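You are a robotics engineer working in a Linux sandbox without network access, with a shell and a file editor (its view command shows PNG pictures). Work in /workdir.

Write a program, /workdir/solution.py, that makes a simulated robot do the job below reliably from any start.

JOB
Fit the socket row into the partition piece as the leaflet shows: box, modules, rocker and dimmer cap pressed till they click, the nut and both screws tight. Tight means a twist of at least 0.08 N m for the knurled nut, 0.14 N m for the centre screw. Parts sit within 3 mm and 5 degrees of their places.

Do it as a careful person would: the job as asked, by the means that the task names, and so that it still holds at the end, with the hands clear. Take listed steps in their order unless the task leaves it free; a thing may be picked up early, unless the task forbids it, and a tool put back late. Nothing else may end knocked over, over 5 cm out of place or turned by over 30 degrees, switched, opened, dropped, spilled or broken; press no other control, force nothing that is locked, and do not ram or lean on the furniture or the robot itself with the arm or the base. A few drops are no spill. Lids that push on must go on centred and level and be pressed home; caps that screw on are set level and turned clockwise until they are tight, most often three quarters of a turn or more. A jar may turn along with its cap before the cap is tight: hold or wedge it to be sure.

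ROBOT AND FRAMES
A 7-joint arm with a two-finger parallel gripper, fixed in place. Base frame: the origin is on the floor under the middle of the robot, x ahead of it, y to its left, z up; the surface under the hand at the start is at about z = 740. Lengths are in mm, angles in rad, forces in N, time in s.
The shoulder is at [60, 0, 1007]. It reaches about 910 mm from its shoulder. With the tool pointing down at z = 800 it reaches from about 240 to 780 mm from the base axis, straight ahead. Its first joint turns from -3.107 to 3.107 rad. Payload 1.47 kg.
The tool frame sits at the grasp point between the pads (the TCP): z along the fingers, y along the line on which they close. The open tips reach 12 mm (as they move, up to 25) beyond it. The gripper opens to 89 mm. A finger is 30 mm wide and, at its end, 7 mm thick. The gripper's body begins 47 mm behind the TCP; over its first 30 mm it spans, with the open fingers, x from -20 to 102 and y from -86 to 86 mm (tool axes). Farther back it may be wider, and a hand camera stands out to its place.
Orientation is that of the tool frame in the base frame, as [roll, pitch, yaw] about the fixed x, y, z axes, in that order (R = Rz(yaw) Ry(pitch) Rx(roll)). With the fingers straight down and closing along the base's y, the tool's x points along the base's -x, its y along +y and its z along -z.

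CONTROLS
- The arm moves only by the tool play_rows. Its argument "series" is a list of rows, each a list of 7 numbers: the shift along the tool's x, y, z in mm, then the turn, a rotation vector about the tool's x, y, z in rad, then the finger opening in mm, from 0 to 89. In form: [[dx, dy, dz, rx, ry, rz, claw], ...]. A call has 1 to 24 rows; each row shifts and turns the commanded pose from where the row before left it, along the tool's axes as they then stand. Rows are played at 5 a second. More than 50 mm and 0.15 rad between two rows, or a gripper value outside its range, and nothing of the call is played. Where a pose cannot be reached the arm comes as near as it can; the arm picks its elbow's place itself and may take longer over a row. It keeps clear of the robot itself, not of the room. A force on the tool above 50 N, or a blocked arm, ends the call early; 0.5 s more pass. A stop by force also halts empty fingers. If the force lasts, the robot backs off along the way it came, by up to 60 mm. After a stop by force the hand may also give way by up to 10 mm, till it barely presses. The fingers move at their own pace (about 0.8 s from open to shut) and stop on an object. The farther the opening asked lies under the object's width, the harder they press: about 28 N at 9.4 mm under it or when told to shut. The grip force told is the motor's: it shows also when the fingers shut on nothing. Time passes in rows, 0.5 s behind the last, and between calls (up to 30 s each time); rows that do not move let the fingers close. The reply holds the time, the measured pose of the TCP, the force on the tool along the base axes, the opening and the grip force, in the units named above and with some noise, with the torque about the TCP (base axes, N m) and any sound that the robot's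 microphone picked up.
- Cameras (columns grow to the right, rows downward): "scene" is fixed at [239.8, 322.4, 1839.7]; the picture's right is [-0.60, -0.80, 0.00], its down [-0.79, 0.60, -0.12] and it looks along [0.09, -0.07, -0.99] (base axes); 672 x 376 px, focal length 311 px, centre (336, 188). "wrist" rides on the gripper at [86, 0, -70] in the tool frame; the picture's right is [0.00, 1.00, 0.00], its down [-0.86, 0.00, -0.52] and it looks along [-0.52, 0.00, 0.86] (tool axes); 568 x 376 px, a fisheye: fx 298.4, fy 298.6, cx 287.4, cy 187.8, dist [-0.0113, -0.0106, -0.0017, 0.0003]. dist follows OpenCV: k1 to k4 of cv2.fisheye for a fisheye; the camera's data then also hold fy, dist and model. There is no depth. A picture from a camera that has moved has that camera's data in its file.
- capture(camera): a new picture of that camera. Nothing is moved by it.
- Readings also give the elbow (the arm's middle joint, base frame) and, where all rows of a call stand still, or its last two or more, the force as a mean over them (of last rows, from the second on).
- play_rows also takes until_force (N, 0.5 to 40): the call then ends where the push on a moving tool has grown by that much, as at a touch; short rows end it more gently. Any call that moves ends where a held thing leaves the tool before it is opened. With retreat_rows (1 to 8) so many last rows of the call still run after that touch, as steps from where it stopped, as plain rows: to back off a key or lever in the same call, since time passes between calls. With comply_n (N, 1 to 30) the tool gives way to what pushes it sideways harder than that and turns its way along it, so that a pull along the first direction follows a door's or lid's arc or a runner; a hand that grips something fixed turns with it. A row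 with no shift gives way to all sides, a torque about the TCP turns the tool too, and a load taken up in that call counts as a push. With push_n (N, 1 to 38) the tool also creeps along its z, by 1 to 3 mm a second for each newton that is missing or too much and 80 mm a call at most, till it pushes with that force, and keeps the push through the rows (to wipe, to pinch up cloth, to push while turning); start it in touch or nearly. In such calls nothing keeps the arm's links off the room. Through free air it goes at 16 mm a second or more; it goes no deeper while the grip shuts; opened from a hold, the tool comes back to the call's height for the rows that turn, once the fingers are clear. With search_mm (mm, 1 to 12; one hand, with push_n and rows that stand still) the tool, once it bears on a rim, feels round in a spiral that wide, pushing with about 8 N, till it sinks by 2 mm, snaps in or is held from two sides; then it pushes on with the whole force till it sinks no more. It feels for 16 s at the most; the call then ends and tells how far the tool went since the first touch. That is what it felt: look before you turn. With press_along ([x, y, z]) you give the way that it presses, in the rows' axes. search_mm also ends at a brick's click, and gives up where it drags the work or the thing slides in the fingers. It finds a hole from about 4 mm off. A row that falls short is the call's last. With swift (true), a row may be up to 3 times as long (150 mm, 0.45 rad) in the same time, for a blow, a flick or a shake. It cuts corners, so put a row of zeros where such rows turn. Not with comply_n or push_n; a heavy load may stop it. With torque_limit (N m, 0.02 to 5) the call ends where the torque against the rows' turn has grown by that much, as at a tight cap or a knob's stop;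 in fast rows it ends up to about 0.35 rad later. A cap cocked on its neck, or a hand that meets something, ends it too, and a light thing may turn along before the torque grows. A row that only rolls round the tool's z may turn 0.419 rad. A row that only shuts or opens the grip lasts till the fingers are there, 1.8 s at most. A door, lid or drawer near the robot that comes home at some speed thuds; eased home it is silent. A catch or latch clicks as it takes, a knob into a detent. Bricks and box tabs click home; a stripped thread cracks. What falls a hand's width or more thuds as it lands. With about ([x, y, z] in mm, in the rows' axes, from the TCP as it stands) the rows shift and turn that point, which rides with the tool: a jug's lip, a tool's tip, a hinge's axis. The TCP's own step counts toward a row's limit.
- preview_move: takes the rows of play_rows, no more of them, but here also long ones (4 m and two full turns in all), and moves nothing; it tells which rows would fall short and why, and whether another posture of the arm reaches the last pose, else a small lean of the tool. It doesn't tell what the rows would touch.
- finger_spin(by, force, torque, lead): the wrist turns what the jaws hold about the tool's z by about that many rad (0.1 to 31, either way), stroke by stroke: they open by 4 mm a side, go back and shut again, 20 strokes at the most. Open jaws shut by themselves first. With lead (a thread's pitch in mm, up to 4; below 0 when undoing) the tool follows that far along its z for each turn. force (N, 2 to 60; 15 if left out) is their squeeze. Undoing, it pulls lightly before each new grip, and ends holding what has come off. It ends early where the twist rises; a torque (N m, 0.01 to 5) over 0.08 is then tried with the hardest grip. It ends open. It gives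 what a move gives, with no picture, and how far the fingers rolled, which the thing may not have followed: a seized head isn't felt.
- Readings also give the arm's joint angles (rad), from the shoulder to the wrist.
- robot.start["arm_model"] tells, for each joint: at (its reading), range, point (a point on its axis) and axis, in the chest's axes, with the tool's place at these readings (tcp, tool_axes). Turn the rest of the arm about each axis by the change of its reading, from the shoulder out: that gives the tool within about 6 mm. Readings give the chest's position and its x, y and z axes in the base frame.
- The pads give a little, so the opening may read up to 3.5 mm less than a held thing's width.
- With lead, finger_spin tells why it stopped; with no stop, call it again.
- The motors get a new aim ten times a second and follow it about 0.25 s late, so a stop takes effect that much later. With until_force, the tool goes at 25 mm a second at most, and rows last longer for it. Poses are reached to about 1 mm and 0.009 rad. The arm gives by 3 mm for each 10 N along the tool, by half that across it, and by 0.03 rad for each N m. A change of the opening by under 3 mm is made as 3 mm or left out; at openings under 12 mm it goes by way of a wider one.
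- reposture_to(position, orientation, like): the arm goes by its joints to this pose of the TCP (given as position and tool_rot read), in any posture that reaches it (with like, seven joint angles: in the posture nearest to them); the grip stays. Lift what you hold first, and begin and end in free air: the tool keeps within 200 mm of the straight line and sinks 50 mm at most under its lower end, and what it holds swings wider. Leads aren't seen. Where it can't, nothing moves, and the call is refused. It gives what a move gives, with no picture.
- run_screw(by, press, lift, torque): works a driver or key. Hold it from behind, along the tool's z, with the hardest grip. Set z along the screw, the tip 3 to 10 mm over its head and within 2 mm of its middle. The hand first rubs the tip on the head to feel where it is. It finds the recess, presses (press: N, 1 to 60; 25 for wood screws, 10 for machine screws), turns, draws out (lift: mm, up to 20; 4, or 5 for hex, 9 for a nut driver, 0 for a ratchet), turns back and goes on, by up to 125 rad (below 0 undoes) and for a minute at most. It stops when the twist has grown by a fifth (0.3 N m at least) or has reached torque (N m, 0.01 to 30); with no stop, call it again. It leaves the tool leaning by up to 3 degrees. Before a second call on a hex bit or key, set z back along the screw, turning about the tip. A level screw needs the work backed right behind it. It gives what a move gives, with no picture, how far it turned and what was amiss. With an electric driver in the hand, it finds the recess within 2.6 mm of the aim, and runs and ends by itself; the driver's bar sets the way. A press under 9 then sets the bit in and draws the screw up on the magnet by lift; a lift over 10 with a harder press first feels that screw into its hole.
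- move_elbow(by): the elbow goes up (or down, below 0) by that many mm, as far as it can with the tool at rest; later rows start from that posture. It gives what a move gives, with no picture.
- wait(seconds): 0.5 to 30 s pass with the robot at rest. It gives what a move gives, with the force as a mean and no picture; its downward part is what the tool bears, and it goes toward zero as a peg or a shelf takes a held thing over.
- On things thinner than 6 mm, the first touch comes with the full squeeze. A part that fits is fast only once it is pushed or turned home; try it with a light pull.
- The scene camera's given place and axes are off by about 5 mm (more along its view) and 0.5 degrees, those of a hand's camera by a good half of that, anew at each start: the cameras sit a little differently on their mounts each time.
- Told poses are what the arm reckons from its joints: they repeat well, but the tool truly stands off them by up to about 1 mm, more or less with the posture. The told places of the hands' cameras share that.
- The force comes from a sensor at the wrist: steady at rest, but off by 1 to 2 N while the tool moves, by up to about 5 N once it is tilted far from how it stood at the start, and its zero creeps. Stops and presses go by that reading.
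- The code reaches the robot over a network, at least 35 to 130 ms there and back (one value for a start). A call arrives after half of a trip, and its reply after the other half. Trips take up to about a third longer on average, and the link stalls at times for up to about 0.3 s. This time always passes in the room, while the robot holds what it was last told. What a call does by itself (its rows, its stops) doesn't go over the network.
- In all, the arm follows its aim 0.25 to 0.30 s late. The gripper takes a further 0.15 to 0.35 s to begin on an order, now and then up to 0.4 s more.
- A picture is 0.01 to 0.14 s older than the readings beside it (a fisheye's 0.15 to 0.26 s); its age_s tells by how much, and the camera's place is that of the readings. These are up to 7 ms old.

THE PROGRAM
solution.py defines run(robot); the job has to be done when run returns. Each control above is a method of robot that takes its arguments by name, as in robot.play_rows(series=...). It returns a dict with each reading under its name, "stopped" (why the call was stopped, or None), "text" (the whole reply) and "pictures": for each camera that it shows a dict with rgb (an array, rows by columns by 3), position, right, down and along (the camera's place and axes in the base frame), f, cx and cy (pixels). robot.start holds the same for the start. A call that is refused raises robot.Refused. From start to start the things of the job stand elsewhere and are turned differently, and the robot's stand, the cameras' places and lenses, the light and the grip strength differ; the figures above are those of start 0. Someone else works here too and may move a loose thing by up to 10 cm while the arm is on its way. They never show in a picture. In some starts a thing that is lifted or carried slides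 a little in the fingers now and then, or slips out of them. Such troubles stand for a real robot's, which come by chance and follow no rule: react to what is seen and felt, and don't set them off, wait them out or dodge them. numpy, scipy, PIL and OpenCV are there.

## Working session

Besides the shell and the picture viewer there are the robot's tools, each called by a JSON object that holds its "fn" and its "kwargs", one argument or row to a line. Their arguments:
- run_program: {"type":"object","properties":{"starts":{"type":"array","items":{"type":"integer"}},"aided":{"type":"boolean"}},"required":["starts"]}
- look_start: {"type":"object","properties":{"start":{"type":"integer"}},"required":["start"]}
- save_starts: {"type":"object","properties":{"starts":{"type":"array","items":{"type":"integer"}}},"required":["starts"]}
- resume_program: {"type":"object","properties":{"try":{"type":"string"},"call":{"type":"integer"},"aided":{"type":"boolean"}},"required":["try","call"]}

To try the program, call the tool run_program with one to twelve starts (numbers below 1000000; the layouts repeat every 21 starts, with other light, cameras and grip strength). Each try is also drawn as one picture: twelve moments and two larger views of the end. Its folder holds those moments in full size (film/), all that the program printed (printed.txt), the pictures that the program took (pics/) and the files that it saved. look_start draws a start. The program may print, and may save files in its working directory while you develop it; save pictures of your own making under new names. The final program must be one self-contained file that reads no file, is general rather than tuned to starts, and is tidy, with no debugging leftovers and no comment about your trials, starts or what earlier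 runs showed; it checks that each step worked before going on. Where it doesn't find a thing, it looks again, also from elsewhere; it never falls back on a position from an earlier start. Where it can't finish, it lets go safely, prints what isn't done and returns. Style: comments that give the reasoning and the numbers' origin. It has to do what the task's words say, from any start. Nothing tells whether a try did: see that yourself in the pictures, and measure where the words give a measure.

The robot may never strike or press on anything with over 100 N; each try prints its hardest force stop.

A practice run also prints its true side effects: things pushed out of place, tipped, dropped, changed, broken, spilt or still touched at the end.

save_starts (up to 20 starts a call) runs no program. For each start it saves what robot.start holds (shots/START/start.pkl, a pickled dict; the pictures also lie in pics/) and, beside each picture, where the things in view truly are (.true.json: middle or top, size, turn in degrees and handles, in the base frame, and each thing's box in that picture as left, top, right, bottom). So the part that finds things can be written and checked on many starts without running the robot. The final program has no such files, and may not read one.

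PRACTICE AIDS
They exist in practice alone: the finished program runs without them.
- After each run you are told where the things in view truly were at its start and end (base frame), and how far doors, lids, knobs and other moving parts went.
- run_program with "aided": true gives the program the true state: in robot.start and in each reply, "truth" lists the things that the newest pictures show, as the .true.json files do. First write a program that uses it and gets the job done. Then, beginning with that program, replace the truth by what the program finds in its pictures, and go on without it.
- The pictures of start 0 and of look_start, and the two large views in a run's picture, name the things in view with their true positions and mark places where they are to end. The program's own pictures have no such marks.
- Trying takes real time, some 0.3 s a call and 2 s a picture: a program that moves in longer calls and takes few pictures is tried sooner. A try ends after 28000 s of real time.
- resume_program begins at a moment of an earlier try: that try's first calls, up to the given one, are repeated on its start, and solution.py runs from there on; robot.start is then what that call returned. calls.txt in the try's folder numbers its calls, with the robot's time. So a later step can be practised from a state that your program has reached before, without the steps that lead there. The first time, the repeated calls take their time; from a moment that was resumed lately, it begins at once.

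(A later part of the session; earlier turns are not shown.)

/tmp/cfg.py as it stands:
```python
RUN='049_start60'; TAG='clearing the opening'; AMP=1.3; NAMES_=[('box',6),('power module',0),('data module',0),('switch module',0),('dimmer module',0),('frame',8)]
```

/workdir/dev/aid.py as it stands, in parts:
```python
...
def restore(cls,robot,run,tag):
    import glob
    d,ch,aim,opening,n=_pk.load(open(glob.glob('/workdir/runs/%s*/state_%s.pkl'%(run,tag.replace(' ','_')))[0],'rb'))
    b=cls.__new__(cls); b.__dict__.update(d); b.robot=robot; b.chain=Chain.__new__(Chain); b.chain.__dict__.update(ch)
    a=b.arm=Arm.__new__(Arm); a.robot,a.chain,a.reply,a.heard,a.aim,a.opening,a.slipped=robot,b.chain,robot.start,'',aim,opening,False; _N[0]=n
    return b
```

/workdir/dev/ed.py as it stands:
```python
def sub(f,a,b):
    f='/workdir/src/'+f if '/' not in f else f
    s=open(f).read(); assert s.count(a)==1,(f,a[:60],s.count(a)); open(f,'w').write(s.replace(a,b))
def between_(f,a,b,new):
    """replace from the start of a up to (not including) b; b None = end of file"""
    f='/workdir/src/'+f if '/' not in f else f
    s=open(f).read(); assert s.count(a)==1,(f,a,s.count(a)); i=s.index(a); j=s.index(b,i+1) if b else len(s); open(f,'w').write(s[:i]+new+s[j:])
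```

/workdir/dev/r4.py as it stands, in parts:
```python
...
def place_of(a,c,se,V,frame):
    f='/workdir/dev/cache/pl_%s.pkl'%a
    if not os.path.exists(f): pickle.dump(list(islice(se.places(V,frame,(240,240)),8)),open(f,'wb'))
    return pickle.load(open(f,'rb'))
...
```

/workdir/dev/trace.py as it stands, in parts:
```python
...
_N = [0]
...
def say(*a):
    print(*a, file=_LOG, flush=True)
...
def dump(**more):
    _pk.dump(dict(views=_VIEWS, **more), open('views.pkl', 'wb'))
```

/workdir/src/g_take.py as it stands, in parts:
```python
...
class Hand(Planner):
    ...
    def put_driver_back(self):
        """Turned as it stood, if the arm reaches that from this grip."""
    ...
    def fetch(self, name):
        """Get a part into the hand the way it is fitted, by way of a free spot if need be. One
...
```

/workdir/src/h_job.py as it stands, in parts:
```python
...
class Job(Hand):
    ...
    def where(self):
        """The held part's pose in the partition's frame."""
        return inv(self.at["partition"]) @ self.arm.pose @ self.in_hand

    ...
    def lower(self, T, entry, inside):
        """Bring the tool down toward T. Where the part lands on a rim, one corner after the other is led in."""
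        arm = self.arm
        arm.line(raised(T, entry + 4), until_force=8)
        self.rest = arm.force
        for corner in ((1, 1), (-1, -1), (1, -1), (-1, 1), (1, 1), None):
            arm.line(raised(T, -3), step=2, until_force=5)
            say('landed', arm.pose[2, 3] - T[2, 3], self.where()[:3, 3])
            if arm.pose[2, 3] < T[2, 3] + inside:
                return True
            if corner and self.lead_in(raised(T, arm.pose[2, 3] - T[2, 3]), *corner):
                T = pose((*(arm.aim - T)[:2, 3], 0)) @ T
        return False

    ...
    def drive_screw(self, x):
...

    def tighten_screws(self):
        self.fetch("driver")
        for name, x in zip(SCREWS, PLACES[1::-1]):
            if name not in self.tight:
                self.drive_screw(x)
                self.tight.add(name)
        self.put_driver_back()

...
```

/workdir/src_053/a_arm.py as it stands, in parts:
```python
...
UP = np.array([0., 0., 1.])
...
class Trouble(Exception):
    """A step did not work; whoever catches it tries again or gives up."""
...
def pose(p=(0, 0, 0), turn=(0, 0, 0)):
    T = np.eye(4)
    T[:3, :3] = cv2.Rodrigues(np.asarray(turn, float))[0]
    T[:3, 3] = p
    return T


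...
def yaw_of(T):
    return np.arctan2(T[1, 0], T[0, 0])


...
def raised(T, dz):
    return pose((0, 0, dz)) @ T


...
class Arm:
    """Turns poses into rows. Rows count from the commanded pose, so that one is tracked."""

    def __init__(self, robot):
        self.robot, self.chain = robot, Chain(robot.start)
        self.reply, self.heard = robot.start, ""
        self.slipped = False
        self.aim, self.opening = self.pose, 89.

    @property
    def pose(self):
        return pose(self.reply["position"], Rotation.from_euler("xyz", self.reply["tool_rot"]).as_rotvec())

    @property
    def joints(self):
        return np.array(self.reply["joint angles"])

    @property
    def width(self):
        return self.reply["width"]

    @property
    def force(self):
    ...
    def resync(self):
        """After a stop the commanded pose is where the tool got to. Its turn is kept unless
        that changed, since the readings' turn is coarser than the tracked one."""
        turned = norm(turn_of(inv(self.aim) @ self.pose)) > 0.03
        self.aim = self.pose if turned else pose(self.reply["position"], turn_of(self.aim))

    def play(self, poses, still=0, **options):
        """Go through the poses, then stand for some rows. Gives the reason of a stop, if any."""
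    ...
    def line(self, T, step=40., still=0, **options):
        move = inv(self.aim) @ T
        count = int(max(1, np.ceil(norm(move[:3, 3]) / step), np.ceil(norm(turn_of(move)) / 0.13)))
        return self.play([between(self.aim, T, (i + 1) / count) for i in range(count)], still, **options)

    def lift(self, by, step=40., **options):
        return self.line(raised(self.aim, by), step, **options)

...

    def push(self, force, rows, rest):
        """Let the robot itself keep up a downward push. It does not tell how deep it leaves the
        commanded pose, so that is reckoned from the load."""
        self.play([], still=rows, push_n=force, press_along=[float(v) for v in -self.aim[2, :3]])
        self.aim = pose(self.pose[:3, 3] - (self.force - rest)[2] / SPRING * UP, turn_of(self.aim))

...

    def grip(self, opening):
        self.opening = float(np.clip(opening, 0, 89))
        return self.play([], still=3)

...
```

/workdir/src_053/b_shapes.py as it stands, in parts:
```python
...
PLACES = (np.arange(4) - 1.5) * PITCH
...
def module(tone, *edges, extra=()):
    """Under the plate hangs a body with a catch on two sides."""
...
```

```bash
cd /workdir && sed -n 478,490p runs/053_start74/calls.txt | cut -c1-300; for f in runs/053*/trace.txt runs/049*/trace.txt; do echo "== $f"; grep -a -A6 "^driven" $f | grep -a "driven\|until_force': 8\|rows[23]  t" | sed -E 's/ t [0-9.]+ / /; s/w 4.*j3 -?[0-9.]+//' | cut -c1-100 | tr '\n' ';' | sed 's/driven/\n driven/g'; echo; done | cut -c1-420
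```

```text
478 777.8 s play_rows
479 779.0 s play_rows
480 781.9 s play_rows
481 784.1 s play_rows
482 786.2 s play_rows
483 787.4 s play_rows
484 788.6 s play_rows
485 789.8 s play_rows
486 791.0 s play_rows
487 792.3 s play_rows
488 793.6 s play_rows
489 798.5 s play_rows
490 799.8 s reposture_to
== runs/053_start67/trace.txt

 driven 0.79 [-34.63   0.96  74.76] True;  #535 rows2  [472.5, 369.8, 1014.2] F [1.4, -0.7, -1.5]  ;  #536 rows3  [473.3, 369.0, 1014.1] F [0.6, -0.5, -2.6]  ;  #537 rows3  [472.8, 369.1, 1014.1] F [1.1, -0.4, -2.0]  ;  #538 rows11 {'until_force': 8} [472.7, 369.1, 1043.8] F [0.1, -0.6, -2.3]  ;
 driven 0.65 [-107.61   -0.44   74.87] True;  #554 rows2  [423.8, 417.2, 1014.4] F [-2.6, 0.1, -4.0]  ;  #555 rows3  [424.0, 417.9, 1014.3] F [-2.8, -0.4, -5.3]  ;  #556 rows3  [423.9, 417.9, 1014.3] F [-2.8, -0.2, -5.5]  ;  #557 rows11 {'until_force': 8} [424.1, 417.5, 1014.4] F [-2.5, 0.6, -6.3]  stopped in row 4: FORCE;
== runs/053_start68/trace.txt

 driven 0.75 [-36.53   0.4   74.55] True;  #502 rows3  [403.1, 366.7, 1014.9] F [-0.8, 1.1, -4.8]  heard: click;  #503 rows3  [403.2, 366.7, 1014.9] F [-1.4, 1.1, -6.6]  ;  #504 rows3  [403.5, 367.2, 1015.0] F [-1.7, 1.3, -7.1]  ;  #505 rows11 {'until_force': 8} [403.5, 367.0, 1046.6] F [-0.2, 0.4, -3.4]  ;
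 driven 0.72 [-105.01    0.47   74.91] True;  #520 rows2  [351.4, 417.4, 1015.2] F [1.6, 1.9, -3.2]  ;  #521 rows3  [351.9, 417.1, 1015.2] F [1.2, 1.5, -3.9]  ;  #522 rows3  [352.4, 417.2, 1015.1] F [1.2, 1.4, -4.0]  ;  #523 rows10 {'until_force': 8} [352.4, 416.9, 1015.1] F [0.0, 0.6, -5.1]  stopped in row 3: FORCE;
== runs/053_start69/trace.txt

 driven 0.76 [-35.46  -0.09  74.45] True;  #540 rows3  [495.8, 76.6, 1014.4] F [1.5, -2.5, -8.6]  ;  #541 rows2  [495.9, 77.1, 1014.3] F [1.8, -2.6, -7.3]  ;  #542 rows2  [495.9, 77.2, 1014.3] F [1.8, -2.4, -6.6]  ;  #543 rows3  [496.0, 77.4, 1014.3] F [1.7, -1.9, -6.0]  ;  #544 rows3  [496.3, 77.0, 1014.4] F [1.1, -1.2, -4.8]  ;  #545 rows11 {'until_force': 8} [495.9, 77.5, 1045.6] F [1.9, -0.2, -2.1]  ;
 driven 0.67 [-106.22    0.19   74.46] True;  #560 rows3  [495.7, 148.0, 1014.4] F [2.9, 0.0, -8.8]  ;  #561 rows2  [495.7, 147.8, 1014.4] F [2.9, 0.1, -7.7]  ;  #562 rows2  [495.7, 147.3, 1014.4] F [2.8, -0.3, -7.1]  ;  #563 rows3  [495.4, 147.2, 1015.5] F [2.1, 0.0, -2.4]  ;  #564 rows3  [495.4, 147.2, 1015.3] F [2.2, 0.0, -2.4]  ;  #565 rows3  [495.3, 147.2, 1015.5] F [2.4, 0.0, -2.0]  ;
== runs/053_start70/trace.txt

 driven 0.75 [-35.46  -0.95  74.87] True;  #526 rows2  [496.8, -24.1, 1015.3] F [1.4, -0.9, -8.5]  ;  #527 rows2  [496.7, -25.1, 1015.4] F [0.6, 0.8, -3.0]  ;  #528 rows3  [497.0, -24.7, 1015.4] F [-0.9, 1.1, -2.6]  ;  #529 rows3  [496.8, -25.1, 1015.4] F [0.4, 0.6, -3.0]  ;  #530 rows10 {'until_force': 8} [496.5, -25.7, 1045.7] F [0.5, -0.4, -2.3]  ;
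 driven 0.74 [-106.08   -1.97   74.95] True;  #545 rows3  [496.7, 47.4, 1015.3] F [0.1, 0.3, -8.5]  ;  #546 rows2  [496.2, 47.7, 1015.4] F [1.0, 1.2, -5.8]  ;  #547 rows2  [496.2, 47.0, 1015.4] F [0.5, 0.3, -6.8]  ;  #548 rows3  [496.0, 47.1, 1015.5] F [0.9, -0.3, -7.1]  ;  #549 rows11 {'until_force': 8} [496.0, 46.9, 1046.2] F [0.7, -0.4, -2.4]  ;
== runs/053_start71/trace.txt

 driven 0.8 [-35.22  -0.91  75.22] True;  #506 rows3  [403.3, -296.4, 1014.8] F [-0.6, -0.3, -10.0]  ;  #507 rows2  [403.0, -296.4, 1014.8] F [-0.4, -0.2, -5.9]  ;  #508 rows3  [403.0, -296.3, 1016.0] F [-0.1, 0.1, -3.6]  ;  #509 rows10 {'until_force': 8} [403.3, -296.2, 1045.3] F [0.1, 0.0, -4.0]  ;
 driven 0.78 [-106.42   -1.04   75.02] True;  #523 rows3  [454.0, -245.3, 1014.8] F [0.0, -0.4, -13.1]  ;  #524 rows2  [454.6, -245.3, 1014.9] F [0.9, -0.5, -9.0]  ;  #525 rows2  [454.8, -245.8, 1014.8] F [0.1, -0.5, -7.8]  ;  #526 rows3  [454.9, -246.0, 1016.7] F [-0.7, 0.1, -2.7]  ;  #527 rows11 {'until_force': 8} [454.9, -245.7, 1046.5] F [0.0, 0.3, -4.0]  ;
== runs/053_start72/trace.txt

 driven 0.62 [-35.36  -1.18  75.18] True;  #502 rows3  [495.2, -23.5, 1014.6] F [-0.7, -2.0, -9.1]  ;  #503 rows2  [494.9, -23.6, 1014.6] F [-0.8, -1.6, -7.6]  ;  #504 rows2  [494.9, -23.6, 1014.6] F [-1.0, -1.3, -7.1]  ;  #505 rows3  [494.4, -23.6, 1014.9] F [-0.5, -0.9, -6.9]  ;  #506 rows11 {'until_force': 8} [494.2, -23.7, 1014.9] F [-0.7, -1.0, -5.4]  stopped in row 3: FORC;
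 driven 0.64 [-106.33   -0.95   75.16] True;  #521 rows2  [495.6, 47.5, 1014.9] F [-0.7, -1.4, -8.3]  ;  #522 rows2  [495.1, 47.6, 1014.8] F [-1.5, -1.3, -4.2]  ;  #523 rows3  [494.8, 47.5, 1014.8] F [-1.5, -0.8, -3.0]  ;  #524 rows3  [495.0, 47.4, 1014.8] F [-2.3, -0.4, -2.5]  ;  #525 rows10 {'until_force': 8} [494.9, 47.3, 1014.9] F [-2.5, -0.6, -4.8]  stopped in row 3: FORCE;
== runs/053_start73/trace.txt

 driven 0.81 [-34.84   0.26  74.65] True;  #445 rows3  [496.2, -76.5, 1014.3] F [-0.1, 1.0, -9.7]  ;  #446 rows2  [495.8, -77.0, 1014.4] F [1.4, 0.3, -4.5]  ;  #447 rows3  [496.1, -76.6, 1014.4] F [0.9, 2.1, -3.9]  ;  #448 rows3  [495.9, -76.8, 1014.4] F [0.6, 1.1, -4.1]  ;  #449 rows10 {'until_force': 8} [496.0, -76.3, 1044.2] F [0.2, 0.6, -3.2]  ;
 driven 0.8 [-106.22   -0.47   74.9 ] True;  #463 rows3  [495.8, -4.8, 1014.4] F [0.7, 1.0, -10.1]  ;  #464 rows2  [496.0, -5.5, 1014.4] F [0.1, 1.7, -5.2]  ;  #465 rows3  [495.9, -5.5, 1014.5] F [1.0, 2.2, -4.6]  ;  #466 rows3  [495.6, -5.6, 1014.5] F [1.2, 2.6, -4.6]  ;  #467 rows11 {'until_force': 8} [495.4, -5.8, 1044.1] F [0.3, 0.6, -3.2]  ;
== runs/053_start74/trace.txt

 driven 0.73 [-36.21  -0.01  74.96] True;  #464 rows3  [402.3, 366.8, 1014.8] F [0.0, 0.9, -7.4]  ;  #465 rows2  [402.1, 367.1, 1014.8] F [0.2, 0.1, -4.2]  ;  #466 rows3  [402.6, 366.5, 1014.8] F [-0.5, 0.3, -3.4]  ;  #467 rows3  [402.7, 367.0, 1014.9] F [-0.1, 0.2, -3.5]  ;  #468 rows10 {'until_force': 8} [402.8, 366.7, 1015.2] F [-0.3, 0.8, -1.9]  stopped in row 3: FORCE;
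 driven 0.67 [-105.03    0.31   74.74] True;  #483 rows3  [352.2, 418.3, 1014.8] F [3.5, -1.4, -5.6]  ;  #484 rows3  [352.1, 418.3, 1014.8] F [3.5, -0.8, -7.0]  ;  #485 rows3  [352.7, 417.9, 1014.8] F [2.8, -1.2, -7.0]  ;  #486 rows10 {'until_force': 8} [352.5, 418.2, 1014.9] F [2.5, -1.0, -7.1]  stopped in row 3: FORCE;
== runs/053_start75/trace.txt

 driven 0.83 [-36.76  -0.15  74.74] True;  #510 rows2  [402.1, 367.7, 1015.2] F [0.2, 0.3, -2.4]  ;  #511 rows3  [402.6, 367.2, 1015.4] F [-0.7, 1.3, -3.2]  ;  #512 rows3  [403.0, 367.1, 1015.5] F [-1.1, 1.5, -3.4]  ;  #513 rows11 {'until_force': 8} [403.3, 367.4, 1045.9] F [-0.1, 0.0, -2.8]  ;
 driven 0.79 [-105.58    0.27   75.09] True;  #528 rows2  [353.1, 418.3, 1015.6] F [2.4, -0.6, -2.9]  ;  #529 rows3  [353.4, 418.3, 1015.6] F [1.5, -0.1, -3.2]  ;  #530 rows3  [353.9, 417.7, 1015.5] F [1.6, -0.6, -2.9]  ;  #531 rows10 {'until_force': 8} [353.0, 418.5, 1045.9] F [0.8, -0.2, -2.8]  ;
== runs/053_start76/trace.txt

 driven 0.71 [-36.23  -0.36  74.62] True;  #550 rows2  [438.1, 402.1, 1015.2] F [0.4, 0.2, -0.4]  ;  #551 rows3  [438.7, 402.0, 1015.2] F [-0.1, -1.0, -0.1]  ;  #552 rows3  [438.7, 402.5, 1015.2] F [0.2, -1.6, 0.0]  ;  #553 rows10 {'until_force': 8} [438.3, 402.9, 1015.3] F [0.4, -2.0, -6.4]  stopped in row 4: FORCE;
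 driven 0.64 [-105.05    1.59   74.69] True;  #569 rows2  [388.2, 454.7, 1017.5] F [-1.4, 2.1, -0.9]  ;  #570 rows10 {'until_force': 8} [388.5, 454.4, 1017.6] F [-1.7, 1.9, -5.8]  stopped in row 3: FORCE;
== runs/053_start77/trace.txt

 driven 0.75 [-35.57  -0.34  74.72] True;  #430 rows3  [496.4, -23.8, 1014.1] F [1.1, 0.5, -13.2]  ;  #431 rows2  [496.2, -24.8, 1014.3] F [1.3, 0.4, -6.2]  ;  #432 rows2  [496.1, -25.3, 1014.3] F [1.6, 1.3, -7.9]  ;  #433 rows3  [495.9, -25.2, 1014.3] F [1.2, 1.8, -7.9]  ;  #434 rows3  [495.9, -24.9, 1014.4] F [0.9, 1.1, -7.8]  ;  #435 rows11 {'until_force': 8} [495.4, -25.7, 1045.3] F [0.2, -0.4, -2.9]  ;
 driven 0.78 [-106.66   -0.85   74.5 ] True;  #450 rows3  [496.8, 46.9, 1014.1] F [1.0, 0.6, -12.7]  ;  #451 rows2  [497.2, 46.5, 1014.1] F [-0.2, 0.3, -8.5]  ;  #452 rows2  [497.2, 46.0, 1014.2] F [-0.4, 1.5, -7.8]  ;  #453 rows3  [497.6, 46.2, 1014.2] F [-0.9, 1.8, -7.5]  ;  #454 rows3  [497.1, 46.7, 1014.4] F [0.0, 1.5, -7.5]  ;  #455 rows10 {'until_force': 8} [497.5, 45.9, 1045.6] F [0.2, -0.1, -3.1]  ;
== runs/053_start78/trace.txt

 driven 0.74 [-36.6    1.03  74.69] True;  #518 rows3  [507.8, 332.6, 1014.2] F [1.1, -0.2, -3.8]  ;  #519 rows3  [508.3, 332.5, 1014.0] F [0.9, -0.7, -4.9]  ;  #520 rows3  [507.9, 332.6, 1014.0] F [-0.1, 0.0, -5.0]  ;  #521 rows11 {'until_force': 8} [509.1, 331.8, 1044.2] F [0.1, -1.7, -5.0]  ;
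 driven 0.85 [-104.39    0.26   74.86] True;  #536 rows3  [458.2, 383.0, 1014.2] F [-0.7, -0.3, -3.4]  ;  #537 rows3  [458.6, 383.0, 1014.2] F [0.1, -0.5, -3.6]  ;  #538 rows3  [458.5, 382.6, 1014.3] F [0.4, -0.5, -4.1]  ;  #539 rows3  [458.8, 383.0, 1014.3] F [0.5, -0.9, -4.3]  ;  #540 rows10 {'until_force': 8} [458.0, 382.8, 1045.4] F [-1.0, 0.1, -3.6]  ;
== runs/049_start54/trace.txt

== runs/049_start55/trace.txt

== runs/049_start56/trace.txt

 driven 0.58 [-36.71  -1.17  74.83] True;  #677 rows3  [494.5, -23.7, 1015.8] F [0.7, -2.1, -10.4]  ;  #678 rows2  [494.4, -24.3, 1015.9] F [0.7, -2.6, -5.9]  ;  #679 rows3  [494.3, -24.1, 1015.9] F [1.0, -2.3, -5.1]  ;  #680 rows11 {'until_force': 8} [494.1, -24.2, 1016.1] F [1.1, -2.2, -6.8]  stopped in row 3: FORCE;
 driven 0.51 [-107.32   -0.73   74.8 ] True;  #694 rows3  [495.9, 48.0, 1016.0] F [1.3, -2.8, -10.4]  ;  #695 rows2  [495.9, 47.8, 1016.0] F [0.9, -2.2, -6.0]  ;  #696 rows3  [495.9, 47.4, 1016.1] F [1.2, -2.5, -8.7]  ;  #697 rows11 {'until_force': 8} [495.6, 47.8, 1016.1] F [1.2, -2.7, -7.4]  stopped in row 3: FORCE;
== runs/049_start57/trace.txt

 driven 0.8 [-35.56   0.53  74.73] True;  #541 rows3  [510.0, 330.6, 1014.3] F [0.0, 1.4, -1.2]  ;  #542 rows3  [510.3, 330.6, 1014.3] F [-0.8, 2.0, -0.9]  ;  #543 rows3  [510.6, 330.6, 1014.3] F [-1.4, 2.5, -3.4]  ;  #544 rows10 {'until_force': 8} [509.8, 330.3, 1044.4] F [-0.2, 1.6, -4.1]  ;
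 driven 0.79 [-105.46    0.35   75.02] True;  #559 rows3  [457.9, 384.2, 1014.8] F [1.0, -0.1, -3.3]  ;  #560 rows3  [458.1, 383.0, 1014.6] F [1.4, -0.5, -3.5]  ;  #561 rows3  [458.1, 383.1, 1014.7] F [1.1, -1.0, -4.2]  ;  #562 rows11 {'until_force': 8} [457.6, 383.7, 1017.3] F [-0.1, -0.2, -0.1]  stopped in row 4: FORC;
== runs/049_start58/trace.txt

 driven 0.74 [-35.85  -0.64  74.88] True;  #444 rows3  [494.4, 26.0, 1014.9] F [0.3, -1.1, -9.8]  ;  #445 rows2  [494.9, 26.2, 1015.0] F [-1.4, -0.6, -5.0]  ;  #446 rows3  [494.8, 26.4, 1015.0] F [0.2, -0.2, -4.3]  ;  #447 rows3  [494.6, 26.4, 1015.0] F [0.6, -0.2, -4.3]  ;  #448 rows10 {'until_force': 8} [494.7, 26.0, 1015.1] F [0.9, 0.2, -4.3]  stopped in row 3: FORCE;
 driven 0.73 [-106.58   -1.19   75.  ] True;  #462 rows3  [494.7, 97.1, 1015.1] F [0.9, 0.7, -9.5]  ;  #463 rows2  [495.1, 97.5, 1015.1] F [-0.5, 0.5, -5.0]  ;  #464 rows3  [495.4, 96.7, 1015.0] F [-0.9, -0.8, -4.0]  ;  #465 rows3  [495.3, 96.8, 1015.0] F [0.8, -0.2, -4.3]  ;  #466 rows11 {'until_force': 8} [495.0, 96.8, 1015.2] F [0.8, -0.2, -5.8]  stopped in row 3: FORCE;
== runs/049_start59/trace.txt

 driven 0.83 [-36.27   0.33  74.55] True;  #491 rows3  [403.2, 367.7, 1014.2] F [-0.3, 1.4, -4.2]  ;  #492 rows3  [403.4, 368.1, 1014.3] F [-0.1, 1.2, -6.5]  ;  #493 rows3  [403.6, 368.3, 1014.5] F [-0.4, 1.5, -6.5]  ;  #494 rows3  [403.8, 367.8, 1014.6] F [0.2, 0.8, -3.5]  ;  #495 rows10 {'until_force': 8} [403.9, 367.7, 1045.1] F [0.5, 0.3, -2.8]  ;
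 driven 0.88 [-105.48   -0.12   74.92] True;  #511 rows2  [351.6, 419.7, 1014.7] F [-0.5, -0.5, -3.9]  ;  #512 rows3  [351.9, 419.4, 1014.8] F [-1.4, -0.8, -5.4]  ;  #513 rows3  [352.0, 419.9, 1017.1] F [-1.3, -1.2, 0.4]  ;  #514 rows3  [352.0, 419.2, 1015.7] F [-1.3, -1.4, -0.7]  ;  #515 rows10 {'until_force': 8} [352.0, 419.6, 1046.1] F [-1.6, -0.2, -1.9]  ;
== runs/049_start60/trace.txt

 driven 0.76 [-35.    -0.32  74.81] True;  #458 rows3  [367.7, -333.3, 1014.6] F [-0.5, -0.1, -9.9]  ;  #459 rows2  [367.7, -333.0, 1014.4] F [-0.5, 0.0, -5.5]  ;  #460 rows3  [367.4, -333.7, 1014.5] F [0.1, 1.3, -4.2]  ;  #461 rows10 {'until_force': 8} [367.7, -333.7, 1017.3] F [-1.3, 0.0, 2.0]  stopped in row 3: FORCE;
 driven 0.74 [-106.12   -1.59   74.68] True;  #475 rows3  [418.0, -282.0, 1014.3] F [-0.8, 1.4, -13.4]  ;  #476 rows2  [417.8, -282.4, 1014.3] F [-1.6, 0.5, -9.5]  ;  #477 rows2  [417.1, -282.9, 1014.3] F [-1.8, -0.2, -8.6]  ;  #478 rows3  [417.4, -283.4, 1014.4] F [-1.4, 0.6, -7.4]  ;  #479 rows3  [417.1, -282.7, 1014.4] F [-1.1, 1.0, -7.6]  ;  #480 rows10 {'until_force': 8} [417.6, -283.2, 1046.1] F [-0.4, 0.2, -3.
== runs/049_start61/trace.txt

 driven 0.77 [-35.08   0.32  74.65] True;  #697 rows2  [473.3, 368.4, 1014.7] F [2.6, -2.0, 0.5]  ;  #698 rows2  [473.4, 368.1, 1014.7] F [2.3, -1.6, -0.7]  ;  #699 rows3  [473.6, 367.5, 1014.9] F [1.2, -1.3, -0.5]  ;  #700 rows3  [473.8, 367.0, 1014.8] F [1.3, -1.1, -1.3]  ;  #701 rows11 {'until_force': 8} [474.1, 367.1, 1044.8] F [1.1, -1.8, -0.1]  ;
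 driven 0.9 [-108.45   -0.13   74.57] True;  #716 rows3  [423.0, 418.2, 1014.7] F [1.7, 0.1, -5.1]  ;  #717 rows3  [423.3, 418.1, 1014.7] F [1.3, 2.7, -5.4]  ;  #718 rows3  [423.3, 418.4, 1014.7] F [1.5, 2.3, -4.9]  ;  #719 rows3  [423.2, 418.1, 1014.8] F [1.2, 3.3, -4.8]  ;  #720 rows11 {'until_force': 8} [423.9, 418.1, 1045.2] F [1.5, 0.7, -4.6]  ;
== runs/049_start63/trace.txt

== runs/049_start64/trace.txt

 driven 0.63 [-35.92   0.22  75.49] True;  #425 rows2  [496.0, 26.8, 1015.7] F [1.3, -1.6, -7.2]  ;  #426 rows2  [496.1, 26.4, 1015.7] F [0.3, -2.0, -4.9]  ;  #427 rows3  [496.0, 26.4, 1015.7] F [-0.3, -1.3, -0.8]  ;  #428 rows3  [495.9, 26.5, 1015.7] F [-0.1, -1.5, -0.3]  ;  #429 rows11 {'until_force': 8} [495.8, 26.4, 1015.8] F [-0.2, -1.2, -5.3]  stopped in row 3: FORCE;
 driven 0.63 [-107.11    0.03   75.02] True;  #444 rows3  [495.3, 98.0, 1015.6] F [1.3, -2.8, -12.7]  ;  #445 rows2  [495.0, 98.1, 1015.6] F [0.1, -2.0, -9.1]  ;  #446 rows2  [495.4, 97.6, 1015.7] F [1.2, -2.2, -8.0]  ;  #447 rows3  [495.0, 97.6, 1015.7] F [0.8, -2.4, -8.1]  ;  #448 rows3  [494.7, 98.3, 1015.8] F [0.7, -3.1, -7.8]  ;  #449 rows10 {'until_force': 8} [494.7, 98.2, 1015.5] F [-0.5, -1.7, -5.0]  stopped 
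== runs/049_start65/trace.txt

 driven 0.74 [-35.88  -0.82  74.99] True;  #445 rows2  [495.6, 26.3, 1015.9] F [-1.0, -0.2, -9.5]  ;  #446 rows2  [495.4, 26.0, 1015.9] F [-0.8, 0.4, -4.7]  ;  #447 rows3  [495.2, 25.6, 1015.8] F [-0.9, 0.4, -3.7]  ;  #448 rows3  [495.1, 25.7, 1015.8] F [-0.4, 0.1, -3.6]  ;  #449 rows10 {'until_force': 8} [495.9, 25.5, 1045.9] F [-0.7, 0.1, -2.8]  ;
 driven 0.78 [-106.65   -1.29   74.88] True;  #464 rows2  [495.7, 97.3, 1015.7] F [-0.2, 0.6, -8.3]  ;  #465 rows2  [495.7, 96.5, 1015.7] F [-2.3, 0.0, -4.3]  ;  #466 rows3  [496.6, 97.0, 1015.9] F [-1.3, -0.1, -3.0]  ;  #467 rows3  [495.7, 96.8, 1015.8] F [-2.1, -0.1, -3.0]  ;  #468 rows10 {'until_force': 8} [496.1, 96.9, 1016.8] F [-1.0, 0.1, -2.4]  stopped in row 3: FORCE;
== runs/049_start66/trace.txt

 driven 0.77 [-34.78   0.06  75.15] True;  #489 rows3  [366.4, 404.7, 1015.8] F [1.4, -0.8, -5.5]  ;  #490 rows3  [366.2, 404.9, 1015.8] F [0.8, -0.3, -6.9]  ;  #491 rows3  [366.9, 404.4, 1015.9] F [0.6, -0.4, -7.5]  ;  #492 rows11 {'until_force': 8} [366.3, 405.0, 1047.0] F [0.0, 0.1, -3.3]  ;  #494 rows3  [318.1, 452.9, 1051.1] F [-1.0, -0.3, -3.3]  ;
 driven 0.71 [-107.62   -0.49   75.07] True;  #507 rows2  [317.8, 454.6, 1015.9] F [-1.5, -0.3, -5.1]  ;  #508 rows3  [318.0, 454.3, 1015.9] F [-2.0, 0.5, -6.8]  ;  #509 rows3  [318.5, 454.8, 1016.1] F [-2.4, -0.1, -7.2]  ;  #510 rows10 {'until_force': 8} [319.0, 454.1, 1018.5] F [-1.3, -0.1, 2.3]  stopped in row 3: FORCE;
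```

```bash
cd /workdir && cat > /tmp/e.py <<'EOF'
import sys; sys.path.insert(0,'/workdir/dev')
from ed import *
between_('h_job.py','''            rest = arm.force
            arm.line(raised(aim, -6)''','    def tighten_screws','''            self.rest, untwisted = arm.force, arm.twist
            arm.line(raised(aim, -6), step=1, until_force=3)
            touch = arm.pose[2, 3] - T[2, 3]
            say('bit touch', aside, self.where()[:3, 3], touch)
            # In the recess the tip stands 2.5 mm under the head's top, beside the head over 5 mm.
            if -4.5 < touch < -1.1:
                arm.heard = ""
                for _ in range(5):
                    # The driver runs while it is pushed on, till its clutch clicks.
                    arm.play([], still=8, push_n=13, press_along=[float(v) for v in -arm.aim[2, :3]])
                    if "click" in arm.heard:
                        break
                twist = arm.twist - untwisted
                say('driven', twist, self.where()[:3, 3], 'click' in arm.heard)
                self.draw_bit(untwisted)
                if twist > 0.25:
                    arm.lift(25, step=3, until_force=8)
                    return
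            arm.lift(8, step=3)
        raise Trouble("the bit finds no recess")

    def draw_bit(self, untwisted):
        """The clutch leaves the bit wedged in the screw, and a pull of 5 N may undo a module. So the
        hand pulls with 3 N only and gives way to the twist, rocking a little, till the bit is out."""
        arm, low = self.arm, self.arm.pose[2, 3]
        for count in range(25):
            axis = (arm.aim @ self.in_hand)[:3, 3]
            give = (arm.force - self.rest + 3 * UP) * (0.15, 0.15, 0.3)
            turn = 0.09 * (arm.twist - untwisted) + 0.015 * (-1) ** count
            arm.line(pose(axis + give, (0, 0, turn)) @ pose(-axis) @ arm.aim, still=2)
            say('drawn', arm.pose[2, 3] - low, arm.force - self.rest, round(arm.twist - untwisted, 2), round(yaw_of(arm.pose), 3))
            if arm.pose[2, 3] > low + 3:
                return arm.resync()
        raise Trouble("the bit sticks in its screw")

''')
between_('a_arm.py','    def push(self','    def grip(self','')
sub('a_arm.py','''    @property
    def snapped''','''    @property
    def twist(self):
        return self.reply["moment"][2]

    @property
    def snapped''')
EOF
python3 /tmp/e.py; grep -n "SPRING\|relax\|\.push(" src/*.py
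cat > dev/t13.py <<'EOF'
def run(robot):
  try:
    b=restore(Job,robot,RUN,"the socket cover's screw"); b.fetch('driver')
    for k in range(4):
        for x in PLACES[1::-1]:
            c=_N[0]; b.drive_screw(x); print(_N[0]-c,end=' ')
    b.put_driver_back()
  finally: dump()
EOF
grep "saved the socket cover's" runs/053_start74/trace.txt runs/049_start64/trace.txt; echo "RUN='053_start74'" >/tmp/cfg.py; ./build.sh /tmp/cfg.py dev/t13.py; grep -n -B3 -A40 "TROUBLE the rocker is not" runs/053_start74/trace.txt | cut -c1-200 | grep -v "   fit" | head -5;  grep -n -B62 "TROUBLE the rocker is not" runs/053_start74/trace.txt | cut -c1-170 | sed 's/stops so far.*N//' | grep -v "   fit"
```

```text
src/a_arm.py:96:SPRING = 1.85     # N for each mm that the commanded pose lies under a tool that bears on something
src/h_job.py:81:        arm.play([raised(arm.aim, 3), raised(start, 3), raised(start, -5 / SPRING)], still=1)
runs/053_start74/trace.txt:== saved the socket cover's screw at call 436
runs/049_start64/trace.txt:== saved the socket cover's screw at call 399
1155-  #735 capture 101 None
1157-rocker off its place [0. 0. 0.] [0. 0. 0.] 0.0
1158:TROUBLE the rocker is not seen in its place
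1159-== saved trouble735 at call 735
1160-  #736 rows1  t 1084.1 [193.6, 725.9, 1119.5] F [0.6, -1.1, 0.6] w 88.8 0.0 j3 0.15  | stops so far: 1, the hardest at 56 N
1096-  #690 reposture_to  t 1025.3 [284.4, 709.0, 1035.7] F [0.3, -0.9, 0.8] w 88.8 0.1 j3 0.03 
1097-  #691 rows1  t 1026.1 [284.1, 708.7, 1035.9] F [0.2, -1.0, 0.8] w 88.8 0.0 j3 0.03  | 
1098-  #692 capture 93 None
1099-  #693 reposture_to  t 1028.2 [441.2, 543.5, 1036.0] F [0.5, -1.1, 0.8] w 88.8 0.2 j3 0.01 
1100-  #694 rows1  t 1029.8 [442.0, 542.9, 1035.6] F [0.4, -0.9, 0.7] w 88.8 0.1 j3 0.01  | 
1101-  #695 capture 94 None
1102-  #696 reposture_to  t 1031.8 [601.0, 383.6, 1035.4] F [1.0, -0.7, 0.9] w 88.8 0.0 j3 -0.01 
1103-  #697 rows1  t 1033.4 [601.4, 382.1, 1036.6] F [0.8, -0.6, 0.6] w 88.8 0.1 j3 -0.01  | 
1104-  #698 capture 95 None
1105-  #699 reposture_to  t 1035.5 [750.7, 237.1, 1036.3] F [0.9, -1.0, 0.6] w 88.8 0.0 j3 -0.00 
1106-  #700 rows1  t 1037.0 [751.0, 235.4, 1036.4] F [1.3, -1.1, 0.9] w 88.8 0.1 j3 -0.00  | 
1107-  #701 capture 96 None
1108-find tool block merit 0.41 share 0.79 463
1109-grip driver heading -90.00000000000001 lean 40.054953388296525 opening 58.0 tool [  0.    -1.34 200.09] 42 True cost 0.0
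1110-  #702 rows3  t 1042.1 [750.9, 235.6, 1036.5] F [1.3, -0.9, 0.7] w 88.8 0.1 j3 -0.00  | 
1111-  #703 reposture_to  t 1045.2 [186.5, 722.6, 1029.0] F [0.3, -1.3, 0.1] w 88.8 0.1 j3 0.04 
1112-  #704 rows1  t 1046.0 [186.4, 722.4, 1029.4] F [0.3, -1.2, 0.6] w 88.8 0.0 j3 0.04  | 
1113-  #705 capture 97 None
1115-grip driver heading -90.00000000000001 lean 40.04447122026915 opening 58.0 tool [  0.    -1.34 200.09] 42 True cost 0.0
1116-  #706 rows3  t 1047.7 [186.4, 722.5, 1029.5] F [0.3, -1.2, 0.6] w 88.8 0.0 j3 0.04  | 
1117-  #707 reposture_to  t 1048.6 [190.7, 725.6, 1029.9] F [0.6, -1.2, 0.6] w 88.8 0.1 j3 0.04 
1118-  #708 rows1  t 1049.3 [190.5, 725.6, 1029.8] F [0.5, -1.3, 0.7] w 88.8 0.0 j3 0.04  | 
1119-  #709 capture 98 None
1121-  #710 rows3  t 1051.3 [190.6, 725.6, 1029.9] F [0.6, -1.2, 0.6] w 58.1 0.0 j3 0.04  | 
1122-  #711 rows1  t 1052.0 [190.4, 724.9, 1014.9] F [0.6, -1.1, 0.7] w 58.1 0.0 j3 0.03 
1123-  #712 rows13 {'until_force': 6} t 1055.6 [190.5, 724.0, 939.7] F [0.7, -1.1, 1.0] w 58.1 0.1 j3 -0.01 
1124-  #713 rows3  t 1058.0 [190.5, 724.0, 939.9] F [0.8, -1.2, 0.9] w 43.7 27.7 j3 -0.01  | 
1125-  #714 rows4  t 1059.3 [190.7, 724.6, 1030.2] F [0.5, -1.1, -2.3] w 43.7 26.6 j3 0.07 
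1126-  #715 rows1  t 1060.1 [190.6, 724.7, 1029.8] F [0.4, -1.3, -2.6] w 43.7 26.5 j3 0.07  | 
1127-  #716 capture 99 driver
1130-in hand [131.11   3.44 151.27] [-32.67  32.05 -85.09]
1131-  #717 rows1  t 1061.1 [191.8, 722.6, 1029.5] F [0.5, -1.1, -2.3] w 43.7 26.7 j3 0.05 
1132-  #718 reposture_to  t 1061.9 [191.5, 722.7, 1029.7] F [0.5, -1.2, -2.3] w 43.7 26.6 j3 0.05 
1133-  #719 rows1  t 1062.6 [191.8, 723.1, 1030.0] F [0.5, -1.3, -2.3] w 43.7 26.7 j3 0.05  | 
1134-  #720 capture 100 driver
1136-in hand [131.06   3.53 151.31] [-32.66  32.01 -85.02]
1137-  #721 rows1 {'until_force': 4} t 1064.0 [191.4, 723.4, 1011.7] F [0.7, -0.9, -2.5] w 43.7 26.6 j3 0.04 
1138-  #722 rows19 {'until_force': 4} t 1065.8 [191.2, 723.2, 996.6] F [0.4, -0.9, -3.2] w 43.2 26.8 j3 0.04  | stopped in row 6: FORC
1139-driver down 56.49470158466022
1140-  #723 rows2  t 1066.8 [191.7, 723.0, 1014.3] F [0.4, -1.3, -2.7] w 43.2 27.0 j3 0.05 
1141-  #724 rows1 {'until_force': 4} t 1067.6 [195.0, 723.8, 1013.7] F [0.5, -1.1, -2.4] w 43.2 26.2 j3 0.05 
1142-  #725 rows19 {'until_force': 4} t 1069.5 [194.6, 723.4, 998.7] F [0.0, -1.2, -1.8] w 43.2 26.0 j3 0.05  | stopped in row 7: FORC
1143-driver down 58.59470158466024
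1144-  #726 rows2  t 1070.5 [195.6, 722.9, 1012.5] F [0.7, -1.2, -2.8] w 43.2 25.7 j3 0.06 
1145-  #727 rows1 {'until_force': 4} t 1071.3 [192.7, 725.5, 1011.6] F [0.6, -1.1, -2.5] w 43.2 26.1 j3 0.06 
1146-  #728 rows19 {'until_force': 4} t 1075.9 [193.0, 726.2, 940.0] F [-0.5, -0.7, -1.5] w 42.7 25.3 j3 0.02  | stopped in row 19: FO
1147-driver down -0.10529841533980289
1148-  #729 rows3  t 1077.5 [193.2, 726.1, 939.9] F [0.6, -1.1, 0.6] w 61.2 0.0 j3 0.02  | 
1149-  #730 rows2  t 1078.5 [193.7, 725.5, 980.7] F [0.6, -1.2, 0.8] w 61.2 0.1 j3 0.06 
1150-  #731 rows2  t 1079.5 [193.2, 725.3, 1030.2] F [0.7, -1.1, 0.9] w 61.2 0.1 j3 0.10 
1151-== saved tightening the screws at call 731
1152-  #732 rows3  t 1080.6 [193.6, 725.8, 1118.4] F [0.5, -1.0, 0.4] w 61.2 0.0 j3 0.15 
1153-  #733 rows3  t 1082.4 [193.6, 725.9, 1119.5] F [0.7, -0.9, 0.5] w 88.8 0.1 j3 0.15  | 
1154-  #734 rows1  t 1083.2 [193.6, 725.9, 1119.4] F [0.7, -1.0, 0.6] w 88.8 0.0 j3 0.15  | 
1155-  #735 capture 101 None
1157-rocker off its place [0. 0. 0.] [0. 0. 0.] 0.0
1158:TROUBLE the rocker is not seen in its place
```

```bash
cd /workdir && sed -n 894,1075p runs/053_start74/trace.txt | sed 's/stops so far.*N//' | grep -v "rows2  t\|rows1 {'until\|rows19" | cut -c1-170 | head -80; grep -a -c "driver down" runs/053*/trace.txt runs/049*/trace.txt | tr '\n' ' '
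```

```text
driver down 60.239937061141404
driver down 60.53993706114136
driver down 60.239937061141404
driver down 60.33993706114143
driver down 60.239937061141404
TROUBLE in recover the driver does not go into its block
  #550 rows1  t 867.6 [193.2, 720.1, 1010.6] F [0.2, -1.1, -2.2] w 42.5 25.2 j3 0.13  | 
  #551 rows1  t 868.6 [187.5, 722.4, 1028.3] F [0.2, -0.4, -1.8] w 42.5 25.0 j3 0.14 
  #552 reposture_to  t 869.5 [188.5, 722.7, 1028.5] F [0.3, -1.1, -2.2] w 42.5 25.3 j3 0.04 
  #553 rows1  t 870.2 [188.2, 722.9, 1028.3] F [0.4, -1.0, -2.1] w 42.5 24.8 j3 0.04  | 
  #554 capture 78 driver
   fit 186 ['driver'] [187.14 724.45 829.19] [  0.62   0.1  134.06] share 0.55 n 88 str 0.39
   fit 187 ['driver'] [172.24 704.73 832.96] [  2.98   9.45 134.27] share 1.00 n 88 str 0.71
in hand [142.56   0.46 135.73] [37.   36.69 84.74]
  #555 rows2 {'until_force': 4} t 871.8 [186.7, 723.1, 1008.5] F [0.0, -1.0, -2.2] w 42.5 24.7 j3 -0.05 
driver down 0.17963781235062015
  #557 rows3  t 878.1 [187.1, 722.3, 936.9] F [0.2, -1.3, 1.0] w 61.7 0.0 j3 -0.10  | 
grip driver heading 90.0 lean 40.00000000000001 opening 58.0 tool [ -0.     1.34 200.09] 42 True cost 0.0
  #560 rows3  t 882.2 [186.5, 722.7, 1026.5] F [0.1, -1.1, 1.0] w 88.8 0.0 j3 -0.01  | 
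  #561 reposture_to  t 883.2 [187.6, 724.0, 1029.5] F [0.3, -0.8, 1.3] w 88.8 0.1 j3 0.06 
  #562 rows1  t 884.0 [187.6, 723.9, 1029.4] F [0.4, -0.9, 1.2] w 88.8 0.2 j3 0.06  | 
  #563 capture 79 None
   fit 188 ['driver'] [190.08 727.24 740.39] [ -0.03   0.02 129.2 ] share 0.68 n 88 str 0.49
grip driver heading 90.0 lean 39.99467247396063 opening 58.0 tool [ -0.     1.34 200.09] 42 True cost 0.0
  #564 rows3  t 885.7 [187.6, 723.9, 1029.4] F [0.3, -0.9, 1.1] w 88.8 0.1 j3 0.06  | 
  #565 reposture_to  t 886.8 [188.8, 727.2, 1030.0] F [0.6, -0.7, 0.9] w 88.8 0.2 j3 0.04 
  #566 rows1  t 887.6 [189.0, 727.1, 1030.2] F [0.5, -0.7, 0.9] w 88.8 0.0 j3 0.04  | 
  #567 capture 80 None
   fit 189 ['driver'] [190.03 727.52 740.53] [ -0.06   0.04 129.53] share 0.65 n 84 str 0.49
  #568 rows3  t 889.5 [189.0, 727.1, 1030.1] F [0.6, -0.8, 0.9] w 57.6 0.1 j3 0.04  | 
  #569 rows1  t 890.3 [188.9, 727.1, 1015.9] F [0.5, -1.3, 1.4] w 57.6 0.0 j3 0.04 
  #570 rows13 {'until_force': 6} t 893.9 [189.4, 726.6, 940.8] F [0.6, -1.3, 1.2] w 57.6 0.2 j3 0.01 
  #571 rows3  t 895.6 [189.0, 726.7, 941.0] F [0.3, -1.0, 0.9] w 43.7 27.9 j3 0.02  | 
  #572 rows4  t 897.0 [188.5, 726.8, 1030.6] F [0.5, -0.8, -2.3] w 43.7 26.9 j3 0.08 
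  #573 rows1  t 897.8 [188.9, 727.0, 1030.1] F [0.5, -1.0, -2.2] w 43.7 27.2 j3 0.07  | 
  #574 capture 81 driver
   fit 190 ['driver'] [190.09 723.81 829.39] [ -0.48   0.94 130.26] share 0.94 n 88 str 0.66
in hand [129.24  -3.3  153.57] [31.8  31.11 85.12]
  #575 rows1  t 898.9 [188.9, 727.7, 1029.9] F [0.5, -0.9, -2.1] w 43.7 27.2 j3 0.07 
  #576 reposture_to  t 899.6 [189.1, 727.8, 1030.2] F [0.6, -0.8, -2.2] w 43.7 27.3 j3 0.07 
  #577 rows1  t 900.4 [189.1, 727.9, 1030.0] F [0.5, -0.9, -2.2] w 43.7 27.7 j3 0.07  | 
  #578 capture 82 driver
   fit 191 ['driver'] [189.71 726.61 829.1 ] [ -0.02   0.4  129.79] share 0.95 n 88 str 0.67
in hand [129.83  -3.47 153.28] [31.95 31.21 84.99]
driver down 58.29459816946917
driver down 59.09459816946912
driver down 64.29459816946917
  #587 rows1  t 911.9 [190.8, 730.4, 1012.8] F [0.6, -1.1, -2.1] w 43.2 27.3 j3 0.04 
driver down 64.19459816946915
  #590 rows1  t 915.0 [187.7, 729.4, 1011.5] F [0.7, -1.3, -2.3] w 43.2 26.8 j3 0.04 
driver down 64.19459816946915
  #593 rows1  t 918.1 [185.4, 727.8, 1012.1] F [0.7, -1.2, -2.6] w 43.2 27.0 j3 0.05 
driver down 57.694598169469145
driver down 34.89459816946919
  #599 rows4  t 926.6 [191.0, 725.9, 1014.1] F [0.7, -1.2, -2.5] w 42.7 25.8 j3 0.07 
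driver down 64.19459816946915
  #602 rows1  t 929.8 [194.8, 728.0, 1012.0] F [0.5, -1.1, -2.2] w 42.7 26.6 j3 0.07 
driver down 64.39459816946919
  #605 rows1  t 932.8 [194.6, 730.8, 1011.9] F [0.6, -1.0, -2.3] w 42.7 25.8 j3 0.07 
driver down 64.39459816946919
  #608 rows1  t 935.9 [192.3, 733.0, 1012.7] F [0.7, -1.1, -2.3] w 42.7 25.1 j3 0.08 
driver down 64.39459816946919
  #611 rows1  t 938.9 [188.8, 734.3, 1012.0] F [0.6, -1.3, -2.7] w 42.7 25.6 j3 0.08 
driver down 64.39459816946919
  #614 rows1  t 942.1 [186.1, 733.6, 1011.7] F [0.7, -1.2, -2.4] w 42.7 25.6 j3 0.09 
driver down 64.29459816946917
  #617 rows1  t 945.2 [183.9, 730.4, 1011.6] F [0.6, -1.4, -2.8] w 42.7 25.3 j3 0.09 
driver down 64.39459816946919
  #620 rows1  t 948.2 [183.3, 726.8, 1011.8] F [0.6, -1.0, -2.7] w 42.7 25.7 j3 0.09 
driver down 64.39459816946919
  #623 rows1  t 951.4 [183.6, 725.1, 1012.2] F [0.7, -1.3, -2.2] w 42.7 25.6 j3 0.10 
driver down 54.4945981694691
driver down 54.59459816946912
driver down 64.59459816946912
  #632 rows1  t 961.9 [191.8, 723.1, 1012.4] F [0.4, -1.1, -2.3] w 42.5 24.6 j3 0.12 
driver down 64.59459816946912
  #635 rows1  t 965.0 [194.3, 725.1, 1012.5] F [0.8, -1.1, -2.5] w 42.5 25.1 j3 0.12 
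TROUBLE the driver does not go into its block
== saved trouble635 at call 635
  #636 rows1  t 965.8 [194.0, 724.4, 1012.7] F [0.6, -0.8, -2.4] w 42.5 25.3 j3 0.12  | 
runs/053_start67/trace.txt:1 runs/053_start68/trace.txt:2 runs/053_start69/trace.txt:2 runs/053_start70/trace.txt:1 runs/053_start71/trace.txt:1 runs/053_start72/trace.txt:1 runs/053_start73/trace.txt:1 runs/053_start74/trace.txt:48 runs/053_start75/trace.txt:1 runs/053_start76/trace.txt:6 runs/053_start77/trace.txt:1 runs/053_start78/trace.txt:1 runs/049_start54/trace.txt:0 runs/049_start55/trace.txt:0 runs/049_start56/trace.txt:6 runs/049_start57/trace.txt:2 runs/049_start58/trace.txt:1 runs/049_start59/trace.txt:1 runs/049_start60/trace.txt:1 runs/049_start61/trace.txt:1 runs/049_start63/trace.txt:0 runs/049_start64/trace.txt:1 runs/049_start65/trace.txt:1 runs/049_start66/trace.txt:6 
```

{"fn": "resume_program", "kwargs": {
  "try": "053_start74",
  "call": 436,
  "aided": true
}}

```text
start 74: the program crashed; ended at 1013 s after 184 calls; force stops 0; side effects: fitting rack power is still touched; picture: runs/054_start74/film.png
truly, at the start (base frame, mm): four-way frame middle [257.0, 497.0, 746.0], turned 47.0 degrees; socket cover middle [85.0, 456.0, 747.0], turned 126.0 degrees; data cover middle [196.0, 618.0, 747.0], turned -50.0 degrees; dimmer cover middle [116.0, 541.0, 744.0], turned -60.0 degrees; cavity box middle [303.0, 243.0, 765.0], turned -50.0 degrees; power module middle [529.0, 115.0, 759.0], turned 52.0 degrees; data module middle [556.0, -3.0, 759.0], turned -25.0 degrees; switch module middle [590.0, 194.0, 759.0], turned 40.0 degrees; dimmer module middle [498.0, 270.0, 770.0], turned 47.0 degrees; switch rocker middle [274.0, 672.0, 747.0], turned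 -147.0 degrees; knurled nut middle [714.0, 123.0, 744.0], turned -155.0 degrees; dimmer cap middle [710.0, 287.0, 751.0], turned -127.0 degrees; centre screw middle [423.0, 92.0, 744.0], turned -60.0 degrees; socket row leaflet middle [677.0, 559.0, 873.0], turned -44.0 degrees
truly, at the end (base frame, mm): four-way frame middle [428.0, 343.0, 809.0], turned -45.0 degrees; socket cover middle [352.0, 418.0, 817.0], turned 134.0 degrees; data cover middle [403.0, 368.0, 817.0], turned -45.0 degrees; switch module middle [453.0, 318.0, 797.0], turned 135.0 degrees; dimmer module middle [503.0, 268.0, 808.0], turned 135.0 degrees; knurled nut middle [714.0, 123.0, 744.0], turned -155.0 degrees; dimmer cap middle [710.0, 287.0, 751.0], turned -127.0 degrees; electric cross screwdriver middle [350.0, 421.0, 983.0], turned -45.0 degrees; way bar (green end pushed in: it drives in; red: o middle [344.0, 419.0, 932.0], slid to 5.0 (shut -5.0, open 5.0); electric cross screwdriver shaft middle [346.0, 425.0, 879.0], turned to -31977.0 degrees (shut 0.0, open 360.0); socket row leaflet middle [677.0, 559.0, 873.0], turned -44.0 degrees; cross screwdriver middle [49.0, 589.0, 755.0], turned 52.0 degrees
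truly, parts that move: way bar (green end pushed in: it drives in; red: o slides from -5 (shut) to 5 (open) mm: 5 at the start, 5 to 5 on the way, 5 at the end; electric cross screwdriver shaft turns from 0 (shut) to 360 (open) degrees: -0 at the start, -31977 to -0 on the way, -31977 at the end
22 21 27 Traceback (most recent call last):
  File "<frozen runpy>", line 203, in _run_module_as_main
  File "<frozen runpy>", line 88, in _run_code
  File "solution.py", line 2260, in run
    c=_N[0]; b.drive_screw(x); print(_N[0]-c,end=' ')
             ~~~~~~~~~~~~~^^^
  File "solution.py", line 2125, in drive_screw
    raise Trouble("the bit finds no recess")
<run_path>.Trouble: the bit finds no recess
```

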